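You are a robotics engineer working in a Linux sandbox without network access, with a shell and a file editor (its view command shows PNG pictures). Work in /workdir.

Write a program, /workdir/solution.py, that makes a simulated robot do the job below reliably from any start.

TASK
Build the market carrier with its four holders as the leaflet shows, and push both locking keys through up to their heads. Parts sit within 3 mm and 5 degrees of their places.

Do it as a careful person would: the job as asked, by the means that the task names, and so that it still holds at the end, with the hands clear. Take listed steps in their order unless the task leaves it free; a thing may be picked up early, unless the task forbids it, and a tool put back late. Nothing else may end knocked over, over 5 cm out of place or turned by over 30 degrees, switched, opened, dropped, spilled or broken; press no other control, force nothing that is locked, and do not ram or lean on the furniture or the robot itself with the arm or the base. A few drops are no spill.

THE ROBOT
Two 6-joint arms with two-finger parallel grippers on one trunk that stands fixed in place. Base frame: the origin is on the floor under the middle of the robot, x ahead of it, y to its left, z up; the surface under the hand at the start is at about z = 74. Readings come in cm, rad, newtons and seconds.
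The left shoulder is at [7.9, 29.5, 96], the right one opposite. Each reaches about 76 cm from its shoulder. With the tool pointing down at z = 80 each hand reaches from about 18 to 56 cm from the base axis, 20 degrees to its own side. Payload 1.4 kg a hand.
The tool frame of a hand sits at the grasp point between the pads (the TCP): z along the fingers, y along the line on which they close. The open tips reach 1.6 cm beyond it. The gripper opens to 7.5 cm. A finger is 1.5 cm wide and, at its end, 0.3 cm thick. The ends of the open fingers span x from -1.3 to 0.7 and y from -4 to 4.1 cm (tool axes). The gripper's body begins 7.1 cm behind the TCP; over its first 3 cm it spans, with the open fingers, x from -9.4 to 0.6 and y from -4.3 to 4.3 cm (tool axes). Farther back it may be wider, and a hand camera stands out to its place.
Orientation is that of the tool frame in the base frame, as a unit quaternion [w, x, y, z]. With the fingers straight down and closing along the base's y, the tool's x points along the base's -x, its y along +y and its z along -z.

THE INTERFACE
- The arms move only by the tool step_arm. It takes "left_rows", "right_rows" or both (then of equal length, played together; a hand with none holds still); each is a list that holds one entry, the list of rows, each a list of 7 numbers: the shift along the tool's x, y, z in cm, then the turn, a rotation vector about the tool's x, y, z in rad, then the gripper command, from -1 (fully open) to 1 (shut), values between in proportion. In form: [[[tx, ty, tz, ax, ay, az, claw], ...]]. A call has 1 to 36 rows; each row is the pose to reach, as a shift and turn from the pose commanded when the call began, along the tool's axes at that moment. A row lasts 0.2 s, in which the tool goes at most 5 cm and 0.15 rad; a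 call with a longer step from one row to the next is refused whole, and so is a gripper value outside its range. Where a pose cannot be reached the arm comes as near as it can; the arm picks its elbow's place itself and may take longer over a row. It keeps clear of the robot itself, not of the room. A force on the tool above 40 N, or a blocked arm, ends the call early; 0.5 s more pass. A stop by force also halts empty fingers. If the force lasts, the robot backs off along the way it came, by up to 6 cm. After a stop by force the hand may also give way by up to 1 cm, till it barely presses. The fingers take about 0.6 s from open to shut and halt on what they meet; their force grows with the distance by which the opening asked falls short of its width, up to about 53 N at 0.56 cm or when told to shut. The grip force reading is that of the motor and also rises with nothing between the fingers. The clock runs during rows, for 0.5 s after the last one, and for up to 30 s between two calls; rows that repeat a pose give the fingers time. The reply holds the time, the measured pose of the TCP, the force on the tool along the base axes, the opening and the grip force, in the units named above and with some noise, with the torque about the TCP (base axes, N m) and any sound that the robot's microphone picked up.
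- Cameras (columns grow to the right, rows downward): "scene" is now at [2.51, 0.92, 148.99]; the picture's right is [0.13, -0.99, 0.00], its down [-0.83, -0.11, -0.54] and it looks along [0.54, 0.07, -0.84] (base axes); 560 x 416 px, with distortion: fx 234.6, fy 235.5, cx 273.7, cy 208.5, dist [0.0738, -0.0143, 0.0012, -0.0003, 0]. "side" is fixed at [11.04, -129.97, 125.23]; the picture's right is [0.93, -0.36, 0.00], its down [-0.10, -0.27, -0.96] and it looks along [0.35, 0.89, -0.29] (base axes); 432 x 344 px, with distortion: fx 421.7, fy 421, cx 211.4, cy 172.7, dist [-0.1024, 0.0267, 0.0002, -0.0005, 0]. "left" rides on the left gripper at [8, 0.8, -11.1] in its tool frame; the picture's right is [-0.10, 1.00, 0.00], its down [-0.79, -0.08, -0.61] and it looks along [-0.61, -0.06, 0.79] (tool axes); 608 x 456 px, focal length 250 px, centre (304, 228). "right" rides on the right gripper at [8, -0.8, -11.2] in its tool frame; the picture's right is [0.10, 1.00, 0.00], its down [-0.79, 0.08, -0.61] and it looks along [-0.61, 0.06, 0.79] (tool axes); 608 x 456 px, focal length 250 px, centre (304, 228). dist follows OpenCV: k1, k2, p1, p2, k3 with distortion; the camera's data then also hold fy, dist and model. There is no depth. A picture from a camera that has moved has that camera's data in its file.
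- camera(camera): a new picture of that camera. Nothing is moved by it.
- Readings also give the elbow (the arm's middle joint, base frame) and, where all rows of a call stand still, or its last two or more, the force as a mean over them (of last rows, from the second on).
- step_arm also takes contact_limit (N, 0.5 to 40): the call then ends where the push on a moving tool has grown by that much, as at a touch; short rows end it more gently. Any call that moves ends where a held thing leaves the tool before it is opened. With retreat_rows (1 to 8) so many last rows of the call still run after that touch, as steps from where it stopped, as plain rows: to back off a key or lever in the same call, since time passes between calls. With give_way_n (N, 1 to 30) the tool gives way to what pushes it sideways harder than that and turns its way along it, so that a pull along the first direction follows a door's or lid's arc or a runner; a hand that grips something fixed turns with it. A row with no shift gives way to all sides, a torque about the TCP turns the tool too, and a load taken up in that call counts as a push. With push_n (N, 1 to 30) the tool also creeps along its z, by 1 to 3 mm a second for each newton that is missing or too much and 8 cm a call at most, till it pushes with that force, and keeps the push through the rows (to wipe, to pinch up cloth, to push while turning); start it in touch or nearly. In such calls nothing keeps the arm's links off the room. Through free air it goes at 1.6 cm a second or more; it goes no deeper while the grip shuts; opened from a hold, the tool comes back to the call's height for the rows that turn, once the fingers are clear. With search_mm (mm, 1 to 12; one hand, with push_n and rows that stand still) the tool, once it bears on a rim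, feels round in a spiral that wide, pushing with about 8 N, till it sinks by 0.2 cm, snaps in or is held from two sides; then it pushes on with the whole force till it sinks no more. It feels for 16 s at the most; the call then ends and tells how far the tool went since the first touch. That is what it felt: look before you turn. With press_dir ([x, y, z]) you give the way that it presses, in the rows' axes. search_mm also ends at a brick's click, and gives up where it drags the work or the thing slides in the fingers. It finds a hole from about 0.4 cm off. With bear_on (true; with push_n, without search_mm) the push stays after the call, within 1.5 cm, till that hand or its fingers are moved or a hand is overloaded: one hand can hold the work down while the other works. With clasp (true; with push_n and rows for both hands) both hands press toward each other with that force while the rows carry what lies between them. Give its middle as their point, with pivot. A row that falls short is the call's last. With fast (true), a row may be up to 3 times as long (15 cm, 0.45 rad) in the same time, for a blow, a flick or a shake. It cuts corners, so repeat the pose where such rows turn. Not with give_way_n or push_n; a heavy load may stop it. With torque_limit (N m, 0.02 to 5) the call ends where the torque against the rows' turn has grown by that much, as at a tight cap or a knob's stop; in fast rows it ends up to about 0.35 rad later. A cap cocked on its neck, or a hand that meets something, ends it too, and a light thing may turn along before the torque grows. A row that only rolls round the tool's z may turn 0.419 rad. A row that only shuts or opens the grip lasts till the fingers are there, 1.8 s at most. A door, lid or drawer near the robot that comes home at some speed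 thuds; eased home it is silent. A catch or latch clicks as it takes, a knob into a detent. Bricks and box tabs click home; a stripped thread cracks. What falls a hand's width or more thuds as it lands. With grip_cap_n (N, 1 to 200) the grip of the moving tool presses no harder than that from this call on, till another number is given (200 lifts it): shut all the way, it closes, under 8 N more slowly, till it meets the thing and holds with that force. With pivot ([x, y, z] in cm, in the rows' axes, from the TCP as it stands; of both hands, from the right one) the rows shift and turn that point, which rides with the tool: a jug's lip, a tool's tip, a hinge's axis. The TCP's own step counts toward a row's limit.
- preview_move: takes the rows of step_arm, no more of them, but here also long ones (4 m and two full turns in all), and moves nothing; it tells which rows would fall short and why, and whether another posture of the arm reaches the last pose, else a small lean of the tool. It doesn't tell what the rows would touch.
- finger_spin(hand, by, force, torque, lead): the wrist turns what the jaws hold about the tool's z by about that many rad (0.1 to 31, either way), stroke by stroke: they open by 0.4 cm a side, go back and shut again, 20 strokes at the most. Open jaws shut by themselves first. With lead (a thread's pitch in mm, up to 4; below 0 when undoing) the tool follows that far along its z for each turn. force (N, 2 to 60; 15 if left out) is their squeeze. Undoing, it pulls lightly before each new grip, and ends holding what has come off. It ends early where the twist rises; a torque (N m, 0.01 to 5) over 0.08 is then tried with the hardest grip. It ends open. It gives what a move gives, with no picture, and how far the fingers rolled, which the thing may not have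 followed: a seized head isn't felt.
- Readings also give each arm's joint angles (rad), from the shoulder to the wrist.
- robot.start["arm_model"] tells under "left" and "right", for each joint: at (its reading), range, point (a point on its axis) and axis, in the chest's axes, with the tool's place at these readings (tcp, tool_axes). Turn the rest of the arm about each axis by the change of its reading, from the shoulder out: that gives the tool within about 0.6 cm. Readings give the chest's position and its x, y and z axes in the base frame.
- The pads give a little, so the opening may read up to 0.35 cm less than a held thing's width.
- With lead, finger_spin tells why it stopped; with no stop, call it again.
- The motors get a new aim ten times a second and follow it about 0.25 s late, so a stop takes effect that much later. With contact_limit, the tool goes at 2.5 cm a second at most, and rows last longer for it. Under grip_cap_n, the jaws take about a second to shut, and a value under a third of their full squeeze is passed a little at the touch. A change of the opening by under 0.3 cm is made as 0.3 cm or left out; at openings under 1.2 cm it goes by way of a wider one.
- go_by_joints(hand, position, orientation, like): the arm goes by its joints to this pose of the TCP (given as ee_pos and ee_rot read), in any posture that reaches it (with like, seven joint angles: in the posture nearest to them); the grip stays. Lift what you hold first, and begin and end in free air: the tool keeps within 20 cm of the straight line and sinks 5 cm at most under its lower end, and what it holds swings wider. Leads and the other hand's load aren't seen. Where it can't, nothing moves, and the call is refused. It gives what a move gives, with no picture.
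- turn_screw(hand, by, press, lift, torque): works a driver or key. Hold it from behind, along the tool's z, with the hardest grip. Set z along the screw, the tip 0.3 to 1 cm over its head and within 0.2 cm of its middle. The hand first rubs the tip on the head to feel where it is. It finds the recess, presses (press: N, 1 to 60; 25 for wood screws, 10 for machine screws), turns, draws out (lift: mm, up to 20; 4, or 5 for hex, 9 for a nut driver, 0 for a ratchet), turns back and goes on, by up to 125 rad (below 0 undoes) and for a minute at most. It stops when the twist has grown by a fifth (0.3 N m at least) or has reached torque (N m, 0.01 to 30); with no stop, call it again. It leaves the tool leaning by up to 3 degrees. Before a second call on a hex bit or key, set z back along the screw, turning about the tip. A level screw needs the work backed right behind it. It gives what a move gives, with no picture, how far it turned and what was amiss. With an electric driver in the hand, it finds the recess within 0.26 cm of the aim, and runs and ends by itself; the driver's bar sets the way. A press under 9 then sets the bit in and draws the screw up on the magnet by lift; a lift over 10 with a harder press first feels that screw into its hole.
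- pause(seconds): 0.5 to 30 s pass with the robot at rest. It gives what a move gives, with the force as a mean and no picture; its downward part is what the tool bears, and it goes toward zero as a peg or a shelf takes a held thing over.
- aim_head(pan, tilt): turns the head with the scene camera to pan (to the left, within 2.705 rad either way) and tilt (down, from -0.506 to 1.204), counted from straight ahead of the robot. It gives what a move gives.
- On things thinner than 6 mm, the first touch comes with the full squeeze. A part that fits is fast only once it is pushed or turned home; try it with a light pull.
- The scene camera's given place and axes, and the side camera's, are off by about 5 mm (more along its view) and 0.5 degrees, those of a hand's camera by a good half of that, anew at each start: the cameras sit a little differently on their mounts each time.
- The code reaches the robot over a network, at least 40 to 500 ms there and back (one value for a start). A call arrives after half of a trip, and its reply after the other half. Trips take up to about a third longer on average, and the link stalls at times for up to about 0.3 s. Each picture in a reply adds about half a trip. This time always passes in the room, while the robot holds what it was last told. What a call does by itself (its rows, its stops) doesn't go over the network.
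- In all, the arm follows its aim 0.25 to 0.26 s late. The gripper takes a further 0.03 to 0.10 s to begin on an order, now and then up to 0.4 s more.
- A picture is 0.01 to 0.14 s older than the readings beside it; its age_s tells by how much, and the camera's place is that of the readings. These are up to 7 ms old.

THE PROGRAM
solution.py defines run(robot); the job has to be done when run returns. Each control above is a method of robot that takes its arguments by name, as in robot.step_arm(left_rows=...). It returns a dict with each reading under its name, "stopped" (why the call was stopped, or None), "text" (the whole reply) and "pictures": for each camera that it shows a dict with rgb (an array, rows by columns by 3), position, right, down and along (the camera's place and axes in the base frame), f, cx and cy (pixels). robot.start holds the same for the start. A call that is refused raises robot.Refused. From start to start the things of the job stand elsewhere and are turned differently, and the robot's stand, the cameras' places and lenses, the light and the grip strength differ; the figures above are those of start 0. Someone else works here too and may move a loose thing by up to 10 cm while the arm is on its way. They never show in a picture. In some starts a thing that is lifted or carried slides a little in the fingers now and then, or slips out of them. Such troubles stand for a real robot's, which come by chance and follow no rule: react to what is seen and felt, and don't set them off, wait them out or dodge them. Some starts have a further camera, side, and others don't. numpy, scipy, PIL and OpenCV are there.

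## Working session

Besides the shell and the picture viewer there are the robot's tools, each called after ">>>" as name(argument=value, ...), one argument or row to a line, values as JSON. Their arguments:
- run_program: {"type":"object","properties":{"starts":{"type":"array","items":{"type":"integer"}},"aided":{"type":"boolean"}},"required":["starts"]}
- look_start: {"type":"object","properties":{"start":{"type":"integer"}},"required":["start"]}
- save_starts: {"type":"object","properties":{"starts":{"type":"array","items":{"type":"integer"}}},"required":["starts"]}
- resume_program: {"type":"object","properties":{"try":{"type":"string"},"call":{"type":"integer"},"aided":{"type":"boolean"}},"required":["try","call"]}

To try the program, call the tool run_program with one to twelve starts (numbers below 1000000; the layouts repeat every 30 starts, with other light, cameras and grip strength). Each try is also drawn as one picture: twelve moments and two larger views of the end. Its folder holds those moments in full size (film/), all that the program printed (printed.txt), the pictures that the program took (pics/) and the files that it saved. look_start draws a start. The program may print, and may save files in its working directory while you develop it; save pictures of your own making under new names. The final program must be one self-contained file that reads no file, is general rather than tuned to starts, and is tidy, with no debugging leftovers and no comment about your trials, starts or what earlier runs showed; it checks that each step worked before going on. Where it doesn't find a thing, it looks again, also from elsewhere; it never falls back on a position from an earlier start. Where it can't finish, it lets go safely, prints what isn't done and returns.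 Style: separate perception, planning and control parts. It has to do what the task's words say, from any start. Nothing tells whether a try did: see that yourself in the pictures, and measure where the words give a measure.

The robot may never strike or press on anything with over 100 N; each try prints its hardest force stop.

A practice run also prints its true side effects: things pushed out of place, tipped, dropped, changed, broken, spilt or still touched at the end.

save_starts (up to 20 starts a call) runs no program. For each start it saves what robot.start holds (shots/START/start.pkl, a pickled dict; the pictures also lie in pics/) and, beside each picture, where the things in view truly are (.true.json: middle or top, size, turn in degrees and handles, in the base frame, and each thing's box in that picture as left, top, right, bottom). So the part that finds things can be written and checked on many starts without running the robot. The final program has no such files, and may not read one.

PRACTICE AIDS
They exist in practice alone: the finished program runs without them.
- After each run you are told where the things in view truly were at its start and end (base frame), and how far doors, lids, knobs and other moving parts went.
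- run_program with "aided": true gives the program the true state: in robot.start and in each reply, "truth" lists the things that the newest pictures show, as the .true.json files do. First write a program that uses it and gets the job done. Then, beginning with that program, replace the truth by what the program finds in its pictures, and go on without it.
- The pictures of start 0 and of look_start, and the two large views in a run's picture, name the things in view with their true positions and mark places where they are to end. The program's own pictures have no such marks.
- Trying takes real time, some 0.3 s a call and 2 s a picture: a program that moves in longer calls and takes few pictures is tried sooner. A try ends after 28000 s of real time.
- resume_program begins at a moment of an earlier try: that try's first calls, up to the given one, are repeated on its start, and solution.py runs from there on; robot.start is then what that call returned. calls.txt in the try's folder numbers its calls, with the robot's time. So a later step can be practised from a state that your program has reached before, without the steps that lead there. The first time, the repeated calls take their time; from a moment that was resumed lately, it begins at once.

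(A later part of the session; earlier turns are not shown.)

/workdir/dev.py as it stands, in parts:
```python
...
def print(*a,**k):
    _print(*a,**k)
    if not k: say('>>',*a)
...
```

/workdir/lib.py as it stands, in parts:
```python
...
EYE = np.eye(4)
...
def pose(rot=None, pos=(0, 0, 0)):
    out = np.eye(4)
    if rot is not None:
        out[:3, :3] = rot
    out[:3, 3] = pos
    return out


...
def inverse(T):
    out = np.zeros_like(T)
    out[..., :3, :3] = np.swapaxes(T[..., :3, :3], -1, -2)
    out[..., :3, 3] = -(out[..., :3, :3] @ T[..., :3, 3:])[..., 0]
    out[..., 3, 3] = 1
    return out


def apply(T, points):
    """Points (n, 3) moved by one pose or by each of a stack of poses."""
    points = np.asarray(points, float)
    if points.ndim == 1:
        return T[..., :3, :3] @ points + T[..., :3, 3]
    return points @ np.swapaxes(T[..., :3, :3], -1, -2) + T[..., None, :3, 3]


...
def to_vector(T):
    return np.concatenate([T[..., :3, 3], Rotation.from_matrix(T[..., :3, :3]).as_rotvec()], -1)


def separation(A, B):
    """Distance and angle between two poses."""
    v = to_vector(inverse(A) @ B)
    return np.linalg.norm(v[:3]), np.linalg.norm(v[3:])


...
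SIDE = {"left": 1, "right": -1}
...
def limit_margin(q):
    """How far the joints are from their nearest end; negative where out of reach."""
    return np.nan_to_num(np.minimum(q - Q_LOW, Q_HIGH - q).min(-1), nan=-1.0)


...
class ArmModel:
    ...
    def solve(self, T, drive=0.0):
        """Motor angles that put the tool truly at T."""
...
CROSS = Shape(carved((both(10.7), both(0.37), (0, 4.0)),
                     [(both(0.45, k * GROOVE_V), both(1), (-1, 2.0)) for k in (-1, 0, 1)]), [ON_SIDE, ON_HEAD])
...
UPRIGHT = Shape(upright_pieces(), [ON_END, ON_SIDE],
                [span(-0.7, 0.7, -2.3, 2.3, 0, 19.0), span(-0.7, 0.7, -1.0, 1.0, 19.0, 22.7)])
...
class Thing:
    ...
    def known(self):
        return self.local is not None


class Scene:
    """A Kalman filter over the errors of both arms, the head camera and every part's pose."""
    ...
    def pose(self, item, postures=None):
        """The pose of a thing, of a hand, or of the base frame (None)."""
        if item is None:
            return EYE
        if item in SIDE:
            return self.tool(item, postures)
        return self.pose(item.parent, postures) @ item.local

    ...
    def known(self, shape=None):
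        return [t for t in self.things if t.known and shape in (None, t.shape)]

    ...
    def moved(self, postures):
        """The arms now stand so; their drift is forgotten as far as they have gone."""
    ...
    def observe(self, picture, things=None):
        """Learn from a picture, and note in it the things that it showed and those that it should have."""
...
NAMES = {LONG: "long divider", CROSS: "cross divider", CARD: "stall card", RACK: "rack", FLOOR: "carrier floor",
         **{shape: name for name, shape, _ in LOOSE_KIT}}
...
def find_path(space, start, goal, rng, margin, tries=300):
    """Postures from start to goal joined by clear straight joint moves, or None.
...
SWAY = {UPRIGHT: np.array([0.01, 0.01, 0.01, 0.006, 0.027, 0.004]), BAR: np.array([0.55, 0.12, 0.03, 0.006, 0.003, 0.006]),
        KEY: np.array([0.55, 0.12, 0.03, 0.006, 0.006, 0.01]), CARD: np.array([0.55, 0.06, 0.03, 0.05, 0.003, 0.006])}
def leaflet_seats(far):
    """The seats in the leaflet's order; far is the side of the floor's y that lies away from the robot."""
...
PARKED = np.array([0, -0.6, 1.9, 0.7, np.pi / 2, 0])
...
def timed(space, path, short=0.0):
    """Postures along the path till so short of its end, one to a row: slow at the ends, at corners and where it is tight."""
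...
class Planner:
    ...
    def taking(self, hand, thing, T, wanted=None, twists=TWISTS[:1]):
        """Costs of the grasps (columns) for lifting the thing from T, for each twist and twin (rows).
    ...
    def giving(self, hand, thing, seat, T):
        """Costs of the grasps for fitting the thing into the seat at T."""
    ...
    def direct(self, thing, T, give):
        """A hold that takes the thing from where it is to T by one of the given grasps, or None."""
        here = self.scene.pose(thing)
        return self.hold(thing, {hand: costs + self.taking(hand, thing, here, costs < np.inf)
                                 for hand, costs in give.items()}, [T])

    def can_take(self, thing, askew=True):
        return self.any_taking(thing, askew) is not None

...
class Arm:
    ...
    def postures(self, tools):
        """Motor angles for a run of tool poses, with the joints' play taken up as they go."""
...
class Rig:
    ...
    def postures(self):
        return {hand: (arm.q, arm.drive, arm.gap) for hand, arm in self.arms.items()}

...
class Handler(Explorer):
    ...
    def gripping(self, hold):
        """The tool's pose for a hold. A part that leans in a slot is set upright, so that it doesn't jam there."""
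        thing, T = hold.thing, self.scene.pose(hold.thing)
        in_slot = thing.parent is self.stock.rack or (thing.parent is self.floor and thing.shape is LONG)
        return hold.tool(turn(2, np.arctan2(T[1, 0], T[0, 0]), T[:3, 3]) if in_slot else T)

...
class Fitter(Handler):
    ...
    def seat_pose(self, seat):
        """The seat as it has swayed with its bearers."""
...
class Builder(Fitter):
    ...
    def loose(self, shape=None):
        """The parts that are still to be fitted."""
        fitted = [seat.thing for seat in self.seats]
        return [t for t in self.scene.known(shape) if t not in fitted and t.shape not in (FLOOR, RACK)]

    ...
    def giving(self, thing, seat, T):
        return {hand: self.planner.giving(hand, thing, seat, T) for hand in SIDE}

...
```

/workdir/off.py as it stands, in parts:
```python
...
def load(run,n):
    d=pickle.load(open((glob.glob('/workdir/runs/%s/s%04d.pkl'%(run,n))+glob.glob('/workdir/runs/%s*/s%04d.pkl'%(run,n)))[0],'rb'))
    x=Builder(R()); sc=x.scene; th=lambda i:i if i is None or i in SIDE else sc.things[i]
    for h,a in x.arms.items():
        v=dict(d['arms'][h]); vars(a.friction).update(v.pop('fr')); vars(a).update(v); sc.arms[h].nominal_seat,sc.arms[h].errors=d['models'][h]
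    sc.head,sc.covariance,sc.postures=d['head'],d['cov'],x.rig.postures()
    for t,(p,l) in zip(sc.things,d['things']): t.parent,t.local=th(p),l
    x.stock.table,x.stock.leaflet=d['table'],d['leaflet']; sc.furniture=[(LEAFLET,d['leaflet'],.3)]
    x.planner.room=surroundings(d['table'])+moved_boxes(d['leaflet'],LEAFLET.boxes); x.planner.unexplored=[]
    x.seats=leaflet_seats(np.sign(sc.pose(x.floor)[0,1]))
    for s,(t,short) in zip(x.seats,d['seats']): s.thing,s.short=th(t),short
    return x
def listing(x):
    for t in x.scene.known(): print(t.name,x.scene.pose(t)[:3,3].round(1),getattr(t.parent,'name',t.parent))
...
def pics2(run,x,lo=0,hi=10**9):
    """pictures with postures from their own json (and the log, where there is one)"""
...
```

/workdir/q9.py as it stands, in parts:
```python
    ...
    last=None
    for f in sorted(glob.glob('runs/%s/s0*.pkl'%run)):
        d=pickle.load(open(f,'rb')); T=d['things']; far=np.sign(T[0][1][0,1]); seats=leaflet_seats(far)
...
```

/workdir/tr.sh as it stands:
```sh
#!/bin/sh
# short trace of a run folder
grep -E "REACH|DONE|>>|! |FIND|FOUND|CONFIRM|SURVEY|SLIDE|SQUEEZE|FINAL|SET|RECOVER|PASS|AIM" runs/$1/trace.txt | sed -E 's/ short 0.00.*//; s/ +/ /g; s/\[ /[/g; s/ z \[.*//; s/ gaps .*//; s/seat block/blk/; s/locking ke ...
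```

View /workdir/runs/052_start174/film.png

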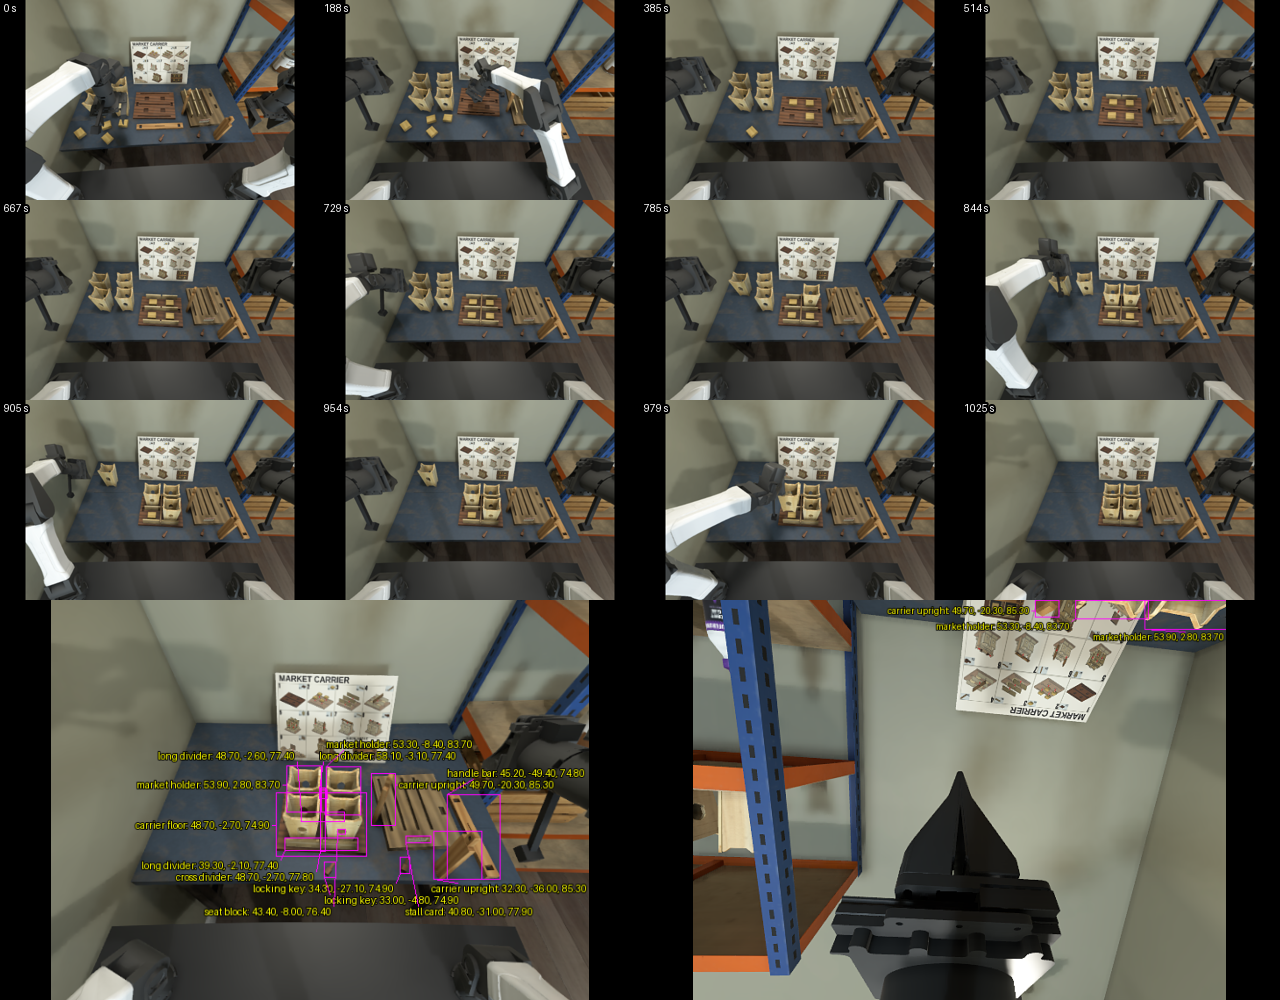

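```bash
cd /workdir; sed -n 1,110p src/b_arm.py; cat rs.py; sed -n 73,90p src/e2_planner.py; cat dev.py | sed -n 1,110p | cut -c1-200 | head -70
```

```text
# ======================================================================================
# The arm's model
# ======================================================================================

SIDE = {"left": 1, "right": -1}
OTHER = {"left": "right", "right": "left"}
Q_LOW = np.array([-2.583, -1.536, 0.40, -1.536, 0.035, -2.059])
Q_HIGH = np.array([3.019, 2.059, 3.054, 1.536, 3.107, 2.059])
FULL_GAP = 7.5


def link_poses(side, q):
    """Nominal poses of upper arm, forearm, wrist and tool for joint angles (..., 6)."""
    q = np.asarray(q, float)
    upper = turn(2, -side * q[..., 0], (6, 30 * side, 96)) @ turn(1, q[..., 1], (2, 0, 0))
    fore = upper @ turn(1, q[..., 2], (0, 0, 26.4))
    wrist = fore @ turn(1, q[..., 3], (-6, 0, 24.5))
    tool = (wrist @ turn(0, -side * (q[..., 4] - np.pi / 2), (0, 0, 7.4))
            @ turn(2, -side * q[..., 5]) @ shift(4.4, 0, 16.65))
    return upper, fore, wrist, tool


def joint_angles(side, T):
    """Nominal joint angles for tool poses (..., 4, 4); NaN where out of reach."""
    w = apply(T, (-4.4, 0, -16.65)) - (6, 30 * side, 96)
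    azimuth = np.arctan2(w[..., 1], w[..., 0])
    local = turn(2, -azimuth) @ T
    pitch = (np.arctan2(local[..., 0, 2], local[..., 2, 2]) + 0.5) % (2 * np.pi) - 0.5
    swing = np.arcsin(np.clip(-local[..., 1, 2], -1, 1))
    out = np.hypot(w[..., 0], w[..., 1]) - 2 - 7.4 * np.sin(pitch)
    up = w[..., 2] - 7.4 * np.cos(pitch)
    a, b, crank = 26.4, np.hypot(24.5, 6), np.arctan2(6, 24.5)
    cosine = (out ** 2 + up ** 2 - a * a - b * b) / (2 * a * b)
    bend = np.arccos(np.where(np.abs(cosine) <= 1.03, np.clip(cosine, -1, 1), np.nan))
    shoulder = np.arctan2(out, up) - np.arctan2(b * np.sin(bend), a + b * np.cos(bend))
    rest = turn(0, -swing) @ turn(1, -pitch) @ local
    roll = np.arctan2(rest[..., 1, 0], rest[..., 0, 0])
    return np.stack([-side * azimuth, shoulder, bend + crank, pitch - shoulder - bend - crank,
                     np.pi / 2 - side * swing, -side * roll], -1)


def limit_margin(q):
    """How far the joints are from their nearest end; negative where out of reach."""
    return np.nan_to_num(np.minimum(q - Q_LOW, Q_HIGH - q).min(-1), nan=-1.0)


LEVERS = np.array([55.0, 55.0, 45.0, 28.0, 22.0, 14.0])


def travel(a, b):
    """About how far (cm) the hand's outermost points go between two postures."""
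    return np.linalg.norm((np.asarray(b) - a) * LEVERS, axis=-1)


def gravity_torques(q):
    """Approximate torques (N m) that the arm's weight puts on its joints."""
    pitch = q[..., 1] + q[..., 2] + q[..., 3]
    swing = q[..., 4] - np.pi / 2
    wrist = (0.95 + 0.45 * np.cos(swing)) * np.sin(pitch)
    elbow = wrist + 4.6 * np.sin(q[..., 1] + q[..., 2] - 0.27)
    shoulder = elbow + 8.0 * np.sin(q[..., 1])
    zero = np.zeros_like(pitch)
    return np.stack([zero, shoulder, elbow, wrist, 0.45 * np.sin(swing) * np.cos(pitch), zero], -1)


def joint_twists(side, q):
    """The tool's nominal motion in the base frame (rows) for each joint (columns)."""
    upper, fore, wrist, tool = link_poses(side, q)
    foot, centre = np.broadcast_to(shift(6, 30 * side), upper.shape), wrist @ shift(z=7.4)
    points = np.stack([T[..., :3, 3] for T in (foot, upper, fore, wrist, centre, centre)], -1)
    axes = np.stack([-side * foot[..., :3, 2], *[upper[..., :3, 1]] * 3, -side * wrist[..., :3, 0], -side * tool[..., :3, 2]], -1)
    return np.concatenate([np.cross(points, axes, axis=-2), axes], -2)


class ArmModel:
    """Where an arm truly is for given motor angles.

    The errors are a shift and turn of the whole arm, the joints' zeros, their sag under load,
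    their play, the camera's seat on the hand, and a small rest that drifts with the posture.
    The first acts through the joints, by MOST_BEND at the most, and so fades near full stretch.
    Perception estimates them as the work goes on.
    """

    WHOLE, ZERO, SAG, PLAY, SEAT, DRIFT = (slice(i, i + 6) for i in range(0, 36, 6))
    MOST_BEND = 0.11
    SPREAD = np.r_[0.8, 0.7, 0.5, 0.012, 0.016, 0.018,
                   0.015, 0.015, 0.015, 0.035, 0.035, 0.06,
                   1e-6, 0.002, 0.002, 0.012, 0.015, 1e-6,
                   [0.001] * 6,
                   0.25, 0.25, 0.25, 0.004, 0.004, 0.004,
                   0.0014, 0.0012, 0.0014, 0.0016, 0.0016, 0.0018]

    def __init__(self, hand, camera_seat):
        self.side = SIDE[hand]
        self.nominal_seat = camera_seat
        self.to_base = adjoint(shift(6, 30 * self.side, 90))
        self.errors = np.zeros(36)
        self.errors[self.PLAY] = (-0.002, -0.001, 0, 0, 0, 0)

    def bend(self, q, drive, errors):
        """True less motor angles; drive is the side, -1 to 1, on which each joint's play is taken up."""
        twists = joint_twists(self.side, np.clip(np.nan_to_num(q), Q_LOW, Q_HIGH))
        motion = np.broadcast_arrays(errors[..., self.WHOLE] @ self.to_base.T, q)[0]
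        whole = np.linalg.solve(twists, motion[..., None])[..., 0]
        whole /= (1 + ((whole / self.MOST_BEND) ** 20).max(-1, keepdims=True)) ** 0.05
        whole[..., 0] += self.side * errors[..., 5]
        return (whole + errors[..., self.ZERO] + errors[..., self.DRIFT] + errors[..., self.PLAY] * drive
                + errors[..., self.SAG] * gravity_torques(q))

    def seat(self):
# python3 rs.py RUNDIR CALL [main.py]: a solution that goes on from a snapshot
import sys,base64,zlib,glob,cat
d=glob.glob('/workdir/runs/%s*'%sys.argv[1])[0]; blob=base64.b64encode(zlib.compress(open('%s/s%04d.pkl'%(d,int(sys.argv[2])),'rb').read())).decode()
main=open(sys.argv[3]).read() if len(sys.argv)>3 else '''
def main(x):
    for k in range(len(x.seats)): x.persist(x.fill_all,x.seats[:k+1])
    x.persist(x.finish)
'''
open('/workdir/lib.py','w').write(cat.source())
open('/workdir/solution.py','w').write(cat.source()+'\n\n'+open('/workdir/dev.py').read()+main+'''
BLOB=%r
def run(robot):
    x=restore(robot,pickle.loads(zlib.decompress(base64.b64decode(BLOB))))
    try: main(x)
    except Trouble as e: print('GAVE UP',e)
    finally: pickle.dump(LOG,open('log.pkl','wb'))
    x.stand_clear()
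'''%blob)
print(d)


def timed(space, path, short=0.0):
    """Postures along the path till so short of its end, one to a row: slow at the ends, at corners and where it is tight."""
    q = np.vstack([path[0]] + [between(a, b, 0.5)[1:] for a, b in zip(path, path[1:])])
    q = q[:max(2, np.flatnonzero(travel(q, q[-1]) >= short).max(initial=0) + 1)]
    along = np.r_[0, np.cumsum(travel(q[:-1], q[1:]))]
    speed = np.interp(along, along[::4], np.clip(0.7 + 1.2 * space.gaps(q[::4]), 1.0, 5.0))
    for corner in path:
        speed[travel(q, corner).argmin()] = 1.5
    speed[[0, -1]] = 1.0
    speed = np.sqrt((speed ** 2 + 2.0 * np.abs(along[:, None] - along)).min(1))
    time = np.r_[0, np.cumsum(np.diff(along) / speed[1:])]
    rows = np.linspace(0, time[-1], int(time[-1]) + 2)[1:]
    return np.transpose([np.interp(rows, time, column) for column in q.T])


class Planner:
import pickle,time,traceback,os,base64,zlib
np.set_printoptions(suppress=True,linewidth=200,precision=2)
LOG=[]; NP=[0]; CUR={}
class Spy:
    def __init__(s,r): s.r=r; s.start=r.start; s.Refused=r.Refused; s.truth=r.start.get('truth'); s.t=0; s.n=0
    def __getattr__(s,k):
        def f(**kw):
            rep=getattr(s.r,k)(**kw); s.n+=1
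            if rep.get('truth'): s.truth=rep['truth']
            s.t=rep.get('t',s.t)
            if k=='go_by_joints': say('  AIM #%d'%s.n,kw['hand'],np.round(kw['position'],0))
            if k in('step_arm','go_by_joints'):
                extra={a:b for a,b in rep.items() if not a.startswith(('left_','right_','chest','head')) and 'allow a turn' not in a and 'stops so far' not in a and a not in('t','text','pictures','tru
                if extra or rep['stopped']: say('    !',s.n,rep['stopped'],extra)
            return rep
        return f
def say(*a):
    with open('trace.txt','a') as f: print(*a,file=f)
def overlay(sc,pic,name):
    s=2; im=cv2.resize(pic.rgb[:,:,::-1],None,fx=s,fy=s,interpolation=cv2.INTER_CUBIC); im=np.uint8(255*(im/255)**.75); scr=sc.screens(pic)
    for t in sc.known():
        si=sc.sight(pic,t,scr)
        for u in si.traced(EYE)[0]: cv2.circle(im,tuple(np.int32(((u+.5)*s-.5)*16)),14,(0,255,0) if t in pic.fits else (255,0,255),-1,cv2.LINE_AA,4)
    cv2.imwrite(name,im,[cv2.IMWRITE_JPEG_QUALITY,80])
def hook(cls,name,before=None,after=None):
    f=getattr(cls,name)
    def g(s,*a,**k):
        if before: before(s,*a,**k)
        r=f(s,*a,**k)
        if after: after(s,r,*a,**k)
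        return r
    setattr(cls,name,g)
def fmt(T):
    v=to_vector(T); return '[%.1f %.1f %.1f|%.1f %.1f %.1f]'%(*v[:3]*10,*np.degrees(v[3:]))
def state(x,tag,force=False):
    if 'seat' not in CUR: return say('    %s #%d'%(tag,x.rig.robot.n))
    h,seat=CUR['hold'],CUR['seat']; arm=x.arms[h.hand]
    if not h.thing.known: return
    say('    %s #%d'%(tag,x.rig.robot.n),fmt(x.offset(h.thing,seat)),'sway%s'%((x.seat_pose(seat)-x.planned_pose(seat))[:3,3]@x.planned_pose(seat)[:3,:3]*10).round(1) if seat.bearers else '','F%s'%arm
def a_look(x,pic,cam):
    if x.planner.unexplored: return
    NP[0]+=1
    if cam!='scene' or pic.misses: overlay(x.scene,pic,'o%03d.jpg'%NP[0])
    pass; th=x.scene.held('left') or x.scene.held('right') or (CUR['hold'].thing if 'hold' in CUR else None)
    g=lambda t:'%d/%d'%(pic.fits[t].hits,pic.fits[t].count) if t in pic.fits else 'MISS' if t in pic.misses else '-'
    state(x,'o%d%s %s fl %s'%(NP[0],cam[0],g(th) if th else '',g(x.floor))+''.join(' !'+t.name.split()[-1][:3]+'*'*int(t.missed) for t in pic.misses))
def b_reach(x,hold):
    CUR.pop('seat',None); CUR['hold']=hold; T=hold.tool(x.scene.pose(hold.thing))
    say('REACH #%d t%.0f'%(x.rig.robot.n,x.rig.robot.t),hold.thing.name,T[:3,3].round(1),hold.hand,'c%.2f w%.1f'%(hold.cost,hold.width),apply(hold.grasp,PAD_MIDDLE).round(1),'z',T[:3,2].round(1))
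def a_reach(x,r,hold): say('    at',fmt(shift(*-PAD_MIDDLE)@inverse(hold.tool(x.scene.pose(hold.thing)))@x.arms[hold.hand].tool()@shift(*PAD_MIDDLE)))
def a_pick(x,r,hold,*a): say('    held',fmt(inverse(shift(*PAD_MIDDLE))@hold.thing.local@hold.grasp@shift(*PAD_MIDDLE)),'gap',x.arms[hold.hand].gap)
def b_insert(x,hold,seat): CUR.update(hold=hold,seat=seat,tries=0); say('  INSERT',seat.place[:3,3].round(1),'z',(x.seat_pose(seat)@hold.grasp)[:3,2].round(1))
def truth_of(x,thing):
    m=apply(x.scene.pose(thing),thing.shape.middle); c=[t for t in x.rig.robot.truth or [] if np.linalg.norm(m-t['centre'])<2.5 and t['name'].split()[-1]==thing.name.split()[-1]]
    return (c[0]['centre'],c[0]['yaw'],c[0]['tilt'],c[0]['foot_top_z']) if c else ()
def a_insert(x,r,hold,seat): say('  DONE',hold.thing.name,'tries',CUR['tries'],'short %.2f'%seat.short,*truth_of(x,hold.thing)); CUR.pop('seat')
def b_go_in(x,*a): CUR['tries']+=1; say('   try',CUR['tries'])
def a_play(arm,r,*a,**k): LOG.append((arm.rig.robot.n,arm.hand,arm.command,arm.q,arm.way,arm.force,arm.gap,getattr(arm.rig.scene.held(arm.hand),'name',None)))
def snap(x):
    sc=x.scene; ix=lambda t:t if t is None or t in SIDE else sc.things.index(t)
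    return dict(arms={h:dict({k:v for k,v in vars(a).items() if k not in('rig','friction')},fr=vars(a.friction)) for h,a in x.arms.items()},
        models={h:(m.nominal_seat,m.errors) for h,m in sc.arms.items()},head=sc.head,cov=sc.covariance,things=[(ix(t.parent),t.local) for t in sc.things],
        table=x.stock.table,leaflet=x.stock.leaflet,seats=[(ix(s.thing),s.short) for s in x.seats],n=x.rig.robot.n)
def save(x):
    if x.hold is None and x.seats and x.rig.robot.n!=CUR.get('saved'): CUR['saved']=x.rig.robot.n; pickle.dump(snap(x),open('s%04d.pkl'%x.rig.robot.n,'wb'))
def restore(robot,d):
    spy=Spy(robot); spy.start=dict(robot.start,pictures={h:robot.camera(camera=h)['pictures'][h] for h in SIDE}); spy.n=d['n']+2
    if 'left_ee_pos' not in spy.start: spy.start.update({k:v for k,v in robot.pause(seconds=.5).items() if k!='pictures'}); spy.n+=1
    x=Builder(spy); sc=x.scene; th=lambda i:i if i is None or i in SIDE else sc.things[i]
    for h,a in x.arms.items():
```

```bash
cd /workdir; cat > q46.py <<'EOF'
from off import *
x=load('052_start174',601); sc=x.scene
listing(x)
for h in SIDE: x.arms[h].q=PARKED.copy()
sc.postures=x.rig.postures()
th=[t for t in x.loose(UPRIGHT)]
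t=min(th,key=lambda t:sc.pose(t)[0,3])
seat=[s for s in x.seats if s.thing is None][0]
give=x.giving(t,seat,x.seat_pose(seat))
holds=[x.planner.direct(u,x.seat_pose(seat)@seat.last,give) for u in th]
for h in holds: print(h and (h.hand,h.cost,sc.pose(h.thing)[:3,3]))
h=min(filter(None,holds),key=lambda h:h.cost)
q=sc.arms[h.hand].solve(h.coming@x.gripping(h)); print(q)
space=x.planner.space(h.hand,h.gap)
def rad(q): return 2+26.4*np.sin(q[...,1])+np.hypot(24.5,6)*np.sin(q[...,1]+q[...,2]-np.arctan2(6,24.5))+7.4*np.sin(q[...,1:4].sum(-1))
for s in range(12):
    p=find_path(space,PARKED,q,np.random.default_rng(s),2.2)
    if p is None: print(None); continue
    Q=timed(space,p); print(len(p),len(Q),'r',rad(Q).min().round(1),'pitch',Q[:,1:4].sum(1).min().round(2),Q[:,1:4].sum(1).max().round(2),'q4',Q[:,4].min().round(2),Q[:,4].max().round(2),'lim',limit_margin(Q).min().round(2))
print(rad(PARKED))
import glob
R=[]
for f in glob.glob('runs/05[02]*/log.pkl'):
    L=pickle.load(open(f,'rb')); Q=np.array([l[3] for l in L]); R.append((rad(Q).min().round(1),Q[:,1:4].sum(1).min().round(2),np.abs(Q[:,4]-np.pi/2).max().round(2)))
print(np.array(R).T)
EOF
python3 q46.py
```

```text
carrier floor [47.9 -2.6 74. ] None
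rack [ 55.  -36.5  74. ] None
cross divider [47.9 -2.5 75.8] carrier floor
long divider [47.9 -2.6 75. ] carrier floor
long divider [57.3 -3.1 75. ] carrier floor
long divider [38.4 -2.1 75. ] carrier floor
stall card [ 40.  -31.   75.4] rack
holder [53.1  2.9 75.7] carrier floor
holder [52.5 -8.4 75.7] carrier floor
holder [43.1  3.3 75.8] carrier floor
holder [42.4 -7.9 75.8] carrier floor
upright [ 31.3 -36.   74. ] None
upright [ 48.8 -20.3  74.1] None
handle bar [ 44.3 -49.5  74. ] None
seat block [52.6 -8.5 74.8] carrier floor
seat block [42.6 -7.9 74.8] carrier floor
seat block [53.2  2.7 74.8] carrier floor
seat block [43.2  3.3 74.8] carrier floor
locking key [ 32.9 -26.8  74. ] None
locking key [31.8 -4.5 74. ] None
('left', np.float64(1.6433353085782945), array([ 31.34, -36.01,  74.02]))
('left', np.float64(2.160841344166719), array([ 48.83, -20.32,  74.09]))
[ 1.08  1.05  1.21 -0.45  1.1  -0.18]
6 33 r 16.5 pitch 1.7 2.0 q4 1.1 1.56 lim 0.81
8 40 r 16.4 pitch 1.4 1.99 q4 1.08 1.57 lim 0.54
4 31 r 16.5 pitch 1.75 2.0 q4 1.09 1.56 lim 0.81
4 31 r 16.5 pitch 1.81 2.0 q4 1.1 1.56 lim 0.81
5 34 r 16.5 pitch 1.79 2.0 q4 1.1 1.57 lim 0.81
5 34 r 16.5 pitch 1.77 2.0 q4 1.1 1.56 lim 0.81
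4 32 r 16.5 pitch 1.79 2.0 q4 1.1 1.57 lim 0.81
3 32 r 16.5 pitch 1.81 2.0 q4 1.1 1.57 lim 0.81
4 32 r 16.5 pitch 1.73 2.0 q4 1.1 1.56 lim 0.81
5 34 r 16.5 pitch 1.5 1.99 q4 1.1 1.56 lim 0.72
5 33 r 16.5 pitch 1.64 1.99 q4 1.08 1.56 lim 0.81
3 30 r 16.5 pitch 1.81 2.0 q4 1.1 1.56 lim 0.81
15.824422231854815
[[15.6  15.6  15.6  15.7  15.5  11.8  13.3  15.5  15.6  15.6  15.7  15.7  15.7  15.6  15.6  15.6  11.6  15.7  15.7  15.7  15.8  15.7  15.7 ]
 [ 1.81  1.86  1.47  1.83  1.5   1.37  1.97  1.85  1.75  1.28  1.24  1.85  1.71  1.38  1.72  1.92  1.29  1.64  1.99  1.86  1.93  1.68  1.85]
 [ 1.21  1.22  1.21  1.16  1.21  1.31  1.14  1.17  1.17  1.27  1.34  1.21  1.18  1.27  1.04  1.16  1.33  1.08  1.01  1.32  0.73  1.26  1.31]]
```

```bash
cd /workdir; cat >> q46.py <<'EOF'
out=[]
for s in range(12,200):
    p=find_path(space,PARKED,q,np.random.default_rng(s),2.2)
    if p is None: continue
    Q=timed(space,p); out.append((rad(Q).min(),Q[:,1:4].sum(1).min(),s,len(Q),rad(Q).argmin()))
print(np.array(sorted(out))[:8])
EOF
time python3 q46.py | tail -8; nproc
```

```text
[[ 11.45   1.76 193.    35.     3.  ]
 [ 12.58   1.24  85.    36.     7.  ]
 [ 16.05   1.44 133.    36.     0.  ]
 [ 16.16   1.7   16.    34.     0.  ]
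 [ 16.22   1.74  94.    35.     0.  ]
 [ 16.24   1.78 154.    37.     0.  ]
 [ 16.31   1.21  53.    38.     0.  ]
 [ 16.32   0.87 105.    38.     0.  ]]
2
real	0m29.018s
user	0m28.868s
sys	0m0.347s
```

```bash
cd /workdir; cat > q47.py <<'EOF'
from off import *
x=load('052_start181',391); sc=x.scene
listing(x)
t=x.loose(CROSS)[0]
print(sc.pose(t), t.local)
pl=x.planner
print(pl.can_take(t))
seat=[s for s in x.seats if s.thing is None][0]
give=x.giving(t,seat,x.seat_pose(seat))
for h in SIDE:
    c=pl.taking(h,t,sc.pose(t)); print(h,'take',np.isfinite(c).sum(1),'give',np.isfinite(give[h]).sum(),'both',np.isfinite(c+give[h]).sum(1), c.shape)
EOF
python3 q47.py; grep -n "CROSS\|LONG" src/e1_grasps.py; ./tr.sh 052_start181 | head -12
```

```text
carrier floor [45.8  2.8 74. ] None
rack [ 42.9 -28.6  74. ] None
cross divider [ 42.8 -29.1  73.6] rack
long divider [36.3  2.8 75. ] carrier floor
long divider [45.8  2.7 75. ] carrier floor
long divider [55.3  2.7 75. ] carrier floor
stall card [ 28.2 -22.1  75.4] rack
holder [44.6 26.  74. ] None
holder [57.7 27.2 74. ] None
holder [48.2 40.9 74. ] None
holder [76. 40. 74.] None
upright [ 61.1 -39.3  74. ] None
upright [ 53.7 -42.   74. ] None
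handle bar [56.6 49.8 74. ] None
seat block [50.8  8.4 74.8] carrier floor
seat block [40.8  8.4 74.8] carrier floor
seat block [40.8 -2.8 74.8] carrier floor
seat block [50.8 -2.8 74.8] carrier floor
locking key [28.2 -2.  74. ] None
locking key [28.1 14.5 74. ] None
[[  1.     0.01   0.01  42.84]
 [ -0.01   0.98   0.17 -29.11]
 [ -0.01  -0.17   0.98  73.55]
 [  0.     0.     0.     1.  ]] [[ 1.    0.    0.01 -0.01]
 [-0.    0.98  0.17 -0.52]
 [-0.01 -0.17  0.98 -0.44]
 [ 0.    0.    0.    1.  ]]
False
left take [0 0] give 21 both [0 0] (2, 624)
right take [0 0] give 18 both [0 0] (2, 624)
105:        LONG: [((k * x, 0, z), Y_AXIS, 0.75, 0.1 * x + cost) for k in (-1, 1) for x in (1.6, 3, 5, 7, 9)
107:        CROSS: [((x, 0, z), Y_AXIS, 0.74, 0.1 * abs(x) + cost) for x in (-6.5, -4.5, -2.6, 2.6, 4.5, 6.5)

SURVEY #41 missing [] off [] least seen [(6, 'g key'), (6, 'g key')]
#41 blk [59.1 44. 76.7] left c6.26 w4.4 [0. 0. 2.1]
 AIM #44 left [59. 43. 92.] SET [28.9 40.7 74. ] up1
#71 handle bar [35.2 3.2 75.9] left c2.43 w3.4 [4. 0. 1.4] SET [56.5 49.6 74. ] up1
SLIDE [45. 2.2 74. ]
#99 carrier floor [43. -0.7 76.6] left c0.31 w4.3 [-5.6 8.7 2. ]
#117 blk [28.8 39.9 76.9] left c1.77 w4.4 [0. 0. 2.4] ok1
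#155 blk [36.3 52.3 77.2] left c1.67 w4.4 [0. 0. 2.4] ok1
#191 blk [31. 31.1 77.2] left c1.57 w4.4 [0. 0. 2.4] ok1
#231 blk [38.6 43.9 76.9] left c2.48 w5.3 [0. 0. 2.1] ok1
#273 long [43.9 -16. 79.1] left c2.13 w0.8 [-1.6 0. 3.7] ok1
```

```bash
cd /workdir; cat > q48.py <<'EOF'
from off import *
import glob
for f in sorted(glob.glob('runs/052_start181/s0*.pkl'))[:12]:
    d=pickle.load(open(f,'rb')); print(f[-8:-4],to_vector(d['things'][2][1]), np.sqrt(np.diag(d['cov'])[90:96]))
print()
# all runs: rack parts that stand off their slot
for r in sorted(glob.glob('runs/049_*')+glob.glob('runs/05[02]_*')):
    worst=None
    for f in sorted(glob.glob(r+'/s0*.pkl')):
        d=pickle.load(open(f,'rb'))
        for i,(p,l) in enumerate(d['things']):
            if p==1 and l is not None:
                z0=1.4 if i==6 else 1.0; v=(abs(l[2,3]-z0),np.arccos(min(1,abs(l[2,2]))),i,f[-8:-4])
                if worst is None or v[0]+3*v[1]>worst[0]+3*worst[1]: worst=v
    print(r[5:],worst and '%.2f %.3f %d %s'%worst,end=' | ')
EOF
python3 q48.py; grep -n "!div" runs/052_start181/trace.txt | head -20; cat src/d3_stock.py
```

```text
0041 [ 0.01 -0.1   0.91 -0.02 -0.01  0.  ] [0.03 0.04 0.02 0.01 0.   0.  ]
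0071 [-0.11 -0.08  0.85 -0.21 -0.01  0.  ] [0.14 0.11 0.22 0.03 0.01 0.01]
0099 [-0.11 -0.14  0.87 -0.23 -0.    0.  ] [0.13 0.09 0.21 0.02 0.01 0.  ]
0117 [-0.   -0.23  0.7  -0.23 -0.    0.  ] [0.07 0.08 0.07 0.02 0.01 0.  ]
0155 [-0.   -0.24  0.7  -0.24 -0.    0.  ] [0.05 0.07 0.05 0.02 0.01 0.  ]
0191 [-0.   -0.26  0.7  -0.24 -0.    0.  ] [0.05 0.06 0.04 0.02 0.   0.  ]
0231 [ 0.22  0.03  0.8  -0.01 -0.01 -0.  ] [0.11 0.04 0.09 0.01 0.01 0.  ]
0273 [ 0.18 -0.08  0.04 -0.14 -0.    0.01] [0.05 0.13 0.06 0.03 0.01 0.01]
0311 [-0.02 -0.52 -0.38 -0.25 -0.01  0.01] [0.08 0.12 0.08 0.03 0.01 0.01]
0351 [-0.16 -0.51 -1.04 -0.22  0.   -0.  ] [0.2  0.17 0.13 0.04 0.01 0.01]
0388 [-0.01 -0.52 -0.44 -0.17  0.01 -0.  ] [0.04 0.06 0.04 0.01 0.   0.  ]
0391 [-0.01 -0.52 -0.44 -0.17  0.01 -0.  ] [0.04 0.06 0.04 0.01 0.   0.  ]

049_start130 1.08 0.307 2 0348 | 049_start131 0.02 0.065 6 0711 | 049_start137 0.07 0.223 2 0422 | 049_start139 0.28 0.255 2 0426 | 049_start140 0.01 0.065 6 0907 | 049_start141 0.01 0.058 6 0805 | 049_start142 0.06 0.075 6 0884 | 049_start143 0.09 0.058 6 0515 | 049_start144 0.09 0.133 2 0339 | 049_start145 0.05 0.067 6 0916 | 049_start146 0.25 0.085 6 0196 | 050_start148 0.04 0.066 6 0854 | 050_start149 0.01 0.063 6 0863 | 050_start150 0.21 0.047 5 0406 | 050_start151 0.34 0.111 2 0317 | 050_start152 0.02 0.064 6 0040 | 050_start153 0.01 0.076 6 0912 | 050_start154 0.07 0.071 6 0129 | 050_start155 0.36 0.092 2 0197 | 050_start156 0.01 0.032 6 0067 | 050_start157 0.01 0.065 6 0879 | 050_start158 0.24 0.179 2 0367 | 050_start159 0.11 0.089 6 0546 | 052_start161 0.20 0.118 2 0324 | 052_start170 0.33 0.050 6 0718 | 052_start172 0.17 0.044 6 0668 | 052_start174 0.07 0.062 6 0245 | 052_start175 0.13 0.060 2 0451 | 052_start176 0.06 0.072 6 0754 | 052_start178 0.03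 0.065 6 0754 | 052_start179 0.01 0.066 6 0401 | 052_start180 0.01 0.065 6 0881 | 052_start181 2.04 0.216 2 0351 | 052_start182 0.20 0.041 2 0425 | # ======================================================================================
# Perception: taking stock of the kit
# ======================================================================================

LOOSE_KIT = [("holder", HOLDER, 4), ("upright", UPRIGHT, 2), ("handle bar", BAR, 1),
             ("seat block", BLOCK, 4), ("locking key", KEY, 2)]
NAMES = {LONG: "long divider", CROSS: "cross divider", CARD: "stall card", RACK: "rack", FLOOR: "carrier floor",
         **{shape: name for name, shape, _ in LOOSE_KIT}}
BY_SIZE = RACK, HOLDER, UPRIGHT, BAR, LONG, CROSS, BLOCK, CARD, KEY


class Stock:
    """The kit's parts in the scene, and the table and the leaflet as far as they are known."""

    def __init__(self, scene):
        self.scene = scene
        self.floor, self.rack = (scene.add(NAMES[shape], shape) for shape in (FLOOR, RACK))
        self.racked = [scene.add(NAMES[shape], shape) for shape, _ in RACK_LOAD]
        for name, shape, count in LOOSE_KIT:
            for _ in range(count):
                scene.add(name, shape)
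        self.table = self.leaflet = None
        self.rejected = []

    def missing(self, shape=None):
        return [t for t in self.scene.things if not t.known and shape in (None, t.shape)]

    def reject(self, thing):
        """The thing is not where it seemed to be found."""
        self.rejected.append((thing.shape, self.scene.pose(thing)))
        thing.local = None

    def finder(self, pictures, place=None):
        middle = self.table if self.table is not None else self.scene.pose(self.floor)[:2, 3] + (8, -1)
        return Finder(self.scene, pictures, np.c_[middle - TABLE_HALF, middle + TABLE_HALF], self.rejected, place)

    def find_floor(self, picture):
        for T in Finder(self.scene, [picture], ((15, 90), (-45, 45))).find(FLOOR):
            self.scene.put(self.floor, None, FLOOR.at_rest(T), lying(1.0, 0.03))
            self.scene.observe(picture)
            break
        return self.floor.known

    def find_furniture(self, pictures):
        """The table lies about the floor, and the leaflet stands behind it."""
        finder, (x, y) = self.finder(pictures), self.scene.pose(self.floor)[:2, 3]
        self.table = finder.fit(TABLE, shift(x + 8, y - 1, TABLE_TOP), np.array([2, 2, 0.1, 0.002, 0.002, 0.005]))[0][:2, 3]
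        self.leaflet = finder.fit(LEAFLET, shift(x + 16.5, y, TABLE_TOP), np.array([2, 5, 0.3, 0.005, 0.02, 0.12]))[0]
        self.scene.furniture = [(LEAFLET, self.leaflet, 0.3)]

    def find_rack(self, finder):
        for T in finder.find(FULL_RACK):
            T = RACK.at_rest(T)
            self.scene.put(self.rack, None, T, lying(0.3, 0.02))
            for thing, (_, place) in zip(self.racked, RACK_LOAD):
                self.scene.put(thing, self.rack, T @ place, IN_RACK, T @ place)
            for thing in (self.rack, *self.racked):
                finder.admit(thing)
            break

    def find_loose(self, finder, shape, anyhow):
        wanted = self.missing(shape)
        for thing, T in zip(wanted, finder.find(shape, anyhow) if wanted else ()):
            if anyhow and not shape.is_resting(T):
                self.scene.put(thing, None, T, 0.2 * shape.wobble, T @ shift(*shape.middle))
            else:
                self.scene.put(thing, None, shape.at_rest(T), lying(0.3, 0.3 / shape.radius))
            thing.surety = 0.0 if anyhow and shape in TWO_FACED else np.inf
            finder.admit(thing)

    def search(self, pictures, shapes=BY_SIZE, anyhow=True, place=None):
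        """Find the missing parts of these shapes, above all near the place: those that stand on the table, or all however they lie."""
        shapes = [shape for shape in shapes if self.missing(shape)]
        finder = self.finder(pictures, place) if shapes else None
        for shape in shapes:
            if shape is RACK:
                self.find_rack(finder)
            elif self.rack.known or shape not in dict(RACK_LOAD):
                self.find_loose(finder, shape, anyhow)

    def take(self, pictures):
        """Find all parts, the large ones first: they bring the pictures into line for the small ones."""
        self.search(pictures, BY_SIZE[:4], anyhow=False)
        self.scene.review(pictures)
        for shapes, anyhow in itertools.product((BY_SIZE[:4], BY_SIZE[4:]), (False, True)):
            self.search(pictures, shapes, anyhow)
        self.scene.review(pictures)
```

```bash
cd /workdir; cat > q49.py <<'EOF'
from off import *
import glob,sys
def replay(run,a,b,names):
    x=load(run,a); sc=x.scene
    for t in sc.things: t.seen=5
    orig=Scene.mishap
    for p in pics2(run,x,a+1,b):
        sc.moved(p.postures); before={t:t.local.copy() for t in sc.known()}; cov=np.diag(sc.covariance).copy()
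        sc.observe(p)
        for t in sc.known():
            if t.parent in (x.stock.rack,) and t.shape in names:
                d=to_vector(inverse(before[t])@t.local)
                if np.abs(d*(1,1,1,4,10,10)).max()>.15: print(' ',p.n,p.camera,t.name,'d',d,'%d/%d'%(p.fits[t].hits,p.fits[t].count) if t in p.fits else '-','dist %.0f'%np.linalg.norm(p.pose[:3,3]-sc.pose(t)[:3,3]))
for run in sys.argv[1:]:
    ns=[int(f[-8:-4]) for f in sorted(glob.glob('runs/%s/s0*.pkl'%run))]; print(run)
    for a,b in zip(ns,ns[1:]):
        if pickle.load(open('runs/%s/s%04d.pkl'%(run,b),'rb'))['things'][2][0]!=1: break
        replay(run,a,b,(CROSS,))
EOF
time python3 q49.py 052_start181 049_start130 049_start139; grep -n "def wobble" -A6 src/*.py; grep -n "class Fit" -A75 src/d0_vision.py
```

```text
052_start181
  42 scene cross divider d [-0.11  0.12 -0.09 -0.15  0.   -0.  ] 23/27 dist 91
  103 left cross divider d [ 0.09 -0.02 -0.19 -0.   -0.    0.  ] 19/21 dist 48
  215 right cross divider d [ 0.22  0.22  0.2   0.23 -0.   -0.  ] 70/78 dist 18
  251 scene cross divider d [-0.18  0.05 -0.11 -0.14  0.    0.01] 24/30 dist 91
  257 right cross divider d [ 0.18 -0.01 -0.65  0.02  0.    0.  ] 21/26 dist 40
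  278 left cross divider d [ 0.   -0.1   0.01 -0.04  0.    0.  ] 31/49 dist 27
  290 left cross divider d [ 0.04  0.17 -0.09 -0.06 -0.01  0.  ] - dist 22
  293 scene cross divider d [ 0.09 -0.21  0.09  0.07  0.   -0.01] 18/20 dist 91
  319 right cross divider d [-0.2   0.13 -0.65  0.02  0.05 -0.02] 66/76 dist 24
  330 scene cross divider d [-0.08 -0.1  -0.11 -0.01 -0.02  0.01] 13/17 dist 92
  356 right cross divider d [-0.   -0.28  0.18  0.1  -0.01 -0.  ] 39/45 dist 25
  359 right cross divider d [-0.1   0.21  0.46 -0.05  0.    0.  ] 57/62 dist 20
049_start130
  71 scene cross divider d [-0.04  0.14 -0.08 -0.15  0.01 -0.01] 23/28 dist 92
  287 left cross divider d [ 0.3   0.64 -0.51 -0.13 -0.   -0.01] 36/41 dist 59
  297 scene cross divider d [ 0.03 -0.14 -0.35  0.04 -0.02  0.01] 14/20 dist 93
  373 right cross divider d [ 0.19  0.11  0.55  0.3  -0.03 -0.02] 57/61 dist 21
049_start139
  60 right cross divider d [-0.06 -0.2   0.47  0.13 -0.   -0.  ] 69/73 dist 24
  61 scene cross divider d [ 0.06  0.32 -0.1  -0.14 -0.   -0.  ] 34/43 dist 93
  63 right cross divider d [-0.03  0.1  -0.3   0.06  0.01  0.  ] 54/83 dist 31
  393 right cross divider d [ 0.12 -0.15  0.21 -0.23  0.01 -0.  ] 47/60 dist 21
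src/c1_kit.py:26:def wobble(extent):
src/c1_kit.py-27-    """Spreads of a motion about a body's own axes that moves its ends, this far out, by about 1."""
src/c1_kit.py-28-    return np.r_[1, 1, 1, 1.2 / np.sqrt(extent @ extent - extent ** 2)]
src/c1_kit.py-29-
src/c1_kit.py-30-
src/c1_kit.py-31-TABLE_TOP = 74.0
src/c1_kit.py-32-HALF_TURN = turn(2, np.pi)
181:class Fit:
182-    """The motion of a shape, likely under the covariance, that best lays its edges on those in the sights.
183-
184-    Marks tell, from 0 to 1, how well each point then meets an edge.
185-    """
186-
187-    PIXEL_NOISE, SHAPE_NOISE = 0.7, 0.05
188-
189-    def __init__(self, sights, covariance, rng):
190-        self.sights, self.prior = sights, np.linalg.inv(covariance)
191-        self.count = sum(map(len, sights))
192-        fits = [self.refined(start) for start in self.starts(np.linalg.cholesky(covariance), rng)]
193-        _, self.motion, self.information, self.marks = max(fits, key=lambda fit: fit[0])
194-        self.surprise = self.motion @ self.prior @ self.motion
195-        self.hits, self.share = self.marks.sum(), self.marks.mean()
196-        bare = np.concatenate([s.bare(from_vector(self.motion)) for s in sights])
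197-        self.bare = bare.sum() / (len(bare) + 2)
198-
199-    def stands(self):
200-        """Whether the colours bear the fit out, or its edges leave no doubt; wood looks grey in a cold light."""
201-        return self.bare < 0.2 or self.share > 0.6 + 6 / self.count
202-
203-    def starts(self, root, rng):
204-        """A few motions worth refining, from a random search that narrows down."""
205-        flow = np.vstack([s.flow(EYE).reshape(-1, 6) for s in self.sights]) @ root
206-        _, spreads, modes = np.linalg.svd(flow / np.sqrt(self.count), full_matrices=False)
207-        if spreads[0] < 0.9:
208-            return [np.zeros(6)]
209-        every, basis, free = self.count // 90 + 1, modes @ root.T, spreads > 0.4
210-
211-        def best(draws, blur, count):
212-            merit = in_batches(lambda motions: sum(s.likeness(motions, blur, every) for s in self.sights),
213-                               from_vector(draws @ basis), 1000)
214-            ranked = draws[np.argsort((draws ** 2).sum(1) * 0.4 - merit)[:300]]
215-            kept = []
216-            while len(ranked) and len(kept) < count:
217-                kept.append(ranked[0])
218-                ranked = ranked[np.linalg.norm((ranked - ranked[0]) * spreads, axis=1) > 1.3 * blur]
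219-            return np.array(kept)
220-
221-        count = int(np.clip(8 * np.prod(np.maximum(1, 0.9 * spreads)), 60, 9000))
222-        draws = np.vstack([np.zeros(6), 1.25 * free * rng.normal(size=(count, 6))])
223-        draws = best(draws, 3.5 if count > 2000 else 2.2, 3 + count // 600)
224-        for step, blur in ((2.5, 2.2), (1.3, 1.5), (0.7, 1.2))[0 if count > 500 else 1:]:
225-            moves = free * np.minimum(0.6, step / (spreads + 1e-9)) * rng.normal(size=(len(draws), 50, 6))
226-            draws = best(np.vstack([draws, (draws[:, None] + moves).reshape(-1, 6)]), blur, max(2, len(draws) // 2))
227-        return draws[:3] @ basis
228-
229-    def refined(self, motion):
230-        variances = self.PIXEL_NOISE ** 2 + np.concatenate([self.SHAPE_NOISE * s.scales() for s in self.sights]) ** 2
231-        for reach in (3.0, 2.0, 1.5):
232-            T = from_vector(motion)
233-            rows, offsets, clear = map(np.concatenate, zip(*[s.measure(T, reach) for s in self.sights]))
234-            step = np.zeros(6)
235-            for width in (0.45 * reach, 0.35 * reach, 0.3 * reach):
236-                misses = offsets - rows @ step
237-                weighted = rows.T * clear / (1 + (misses / width) ** 2) / variances
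238-                information = weighted @ rows
239-                step = np.linalg.solve(information + self.prior, weighted @ offsets - self.prior @ motion)
240-            motion = to_vector(T @ from_vector(step))
241-        marks = clear * np.exp(-0.5 * ((offsets - rows @ step) / 0.7) ** 2)
242-        return marks.sum() - 0.4 * motion @ self.prior @ motion, motion, information, marks
real	1m20.822s
user	1m19.245s
sys	0m0.796s
```

```bash
cd /workdir; cat > q48.py <<'EOF'
from off import *
import glob
for r in sorted(glob.glob('runs/049_*')+glob.glob('runs/05[02]_*')):
    worst={}
    for f in sorted(glob.glob(r+'/s0*.pkl')):
        d=pickle.load(open(f,'rb')); seats=leaflet_seats(np.sign(d['things'][0][1][0,1]))
        for s,(t,short) in zip(seats,d['seats']):
            if t is None or s.shape in SWAY or d['things'][t][0]!=0: continue
            o=inverse(s.place)@d['things'][t][1]; v=(np.linalg.norm(apply(o,s.shape.middle)-s.shape.middle),separation(EYE,o)[1],f[-8:-4])
            k=NAMES[s.shape][:5]
            if k not in worst or v[0]>worst[k][0]: worst[k]=v
    print(r[5:],' '.join('%s %.2f %.2f %s'%(k,*v) for k,v in worst.items() if v[0]>.22 or v[1]>.06))
EOF
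python3 q48.py; grep -n -B3 -A12 "out of reach" runs/052_start178/trace.txt | cut -c1-160 | head -50
```

```text
049_start130 
049_start131 
049_start137 
049_start139 long  0.23 0.11 0291
049_start140 
049_start141 
049_start142 long  0.33 0.15 0374
049_start143 
049_start144 
049_start145 
049_start146 
050_start148 holde 0.23 0.00 0982
050_start149 
050_start150 long  0.23 0.01 0904
050_start151 
050_start152 
050_start153 
050_start154 
050_start155 
050_start156 long  0.34 0.03 0361
050_start157 
050_start158 
050_start159 cross 0.25 0.03 0717
052_start161 long  0.22 0.02 0473
052_start170 long  0.23 0.03 0465
052_start172 
052_start174 
052_start175 
052_start176 
052_start178 
052_start179 
052_start180 
052_start181 
052_start182 
140-    o95s 18/24 fl 86/105 #241 [-27.7 -64.1 102.5|-14.3 3.0 -7.0]  
141-    o96r 35/45 fl 127/157 #243 [-2.6 1.7 45.5|0.0 0.2 -0.1]  
142-    o97s 24/29 fl 81/105 #244 [-3.1 1.7 45.3|-0.0 0.5 -0.1]  
143:>> Mishap: the long divider's seat is out of reach
144-RECOVER #244
145-  SET [24.3 21.1 74. ] up1
146-    o98r 34/47 fl 59/67 #246
147-    o99s 16/18 fl - #247
148-    o100r 35/47 fl 75/94 #249
149-    o101s 15/16 fl 26/30 #250
150-    lower [24.3 21.1 74. ]
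151-    held [0.2 0.4 -0.1|-0.3 -0.4 1.0] gap 0.67
152-    o102r 81/92 fl 89/115 #258
153-    o103s 28/33 fl 86/105 #260
154-REACH #260 t464 long divider [24.4 20.5 78.1] left c1.60 w0.8 [-1.6  0.   3.7] z [-0.  -0.7 -0.7]
155-    o104s 29/34 fl 85/105 #261
```

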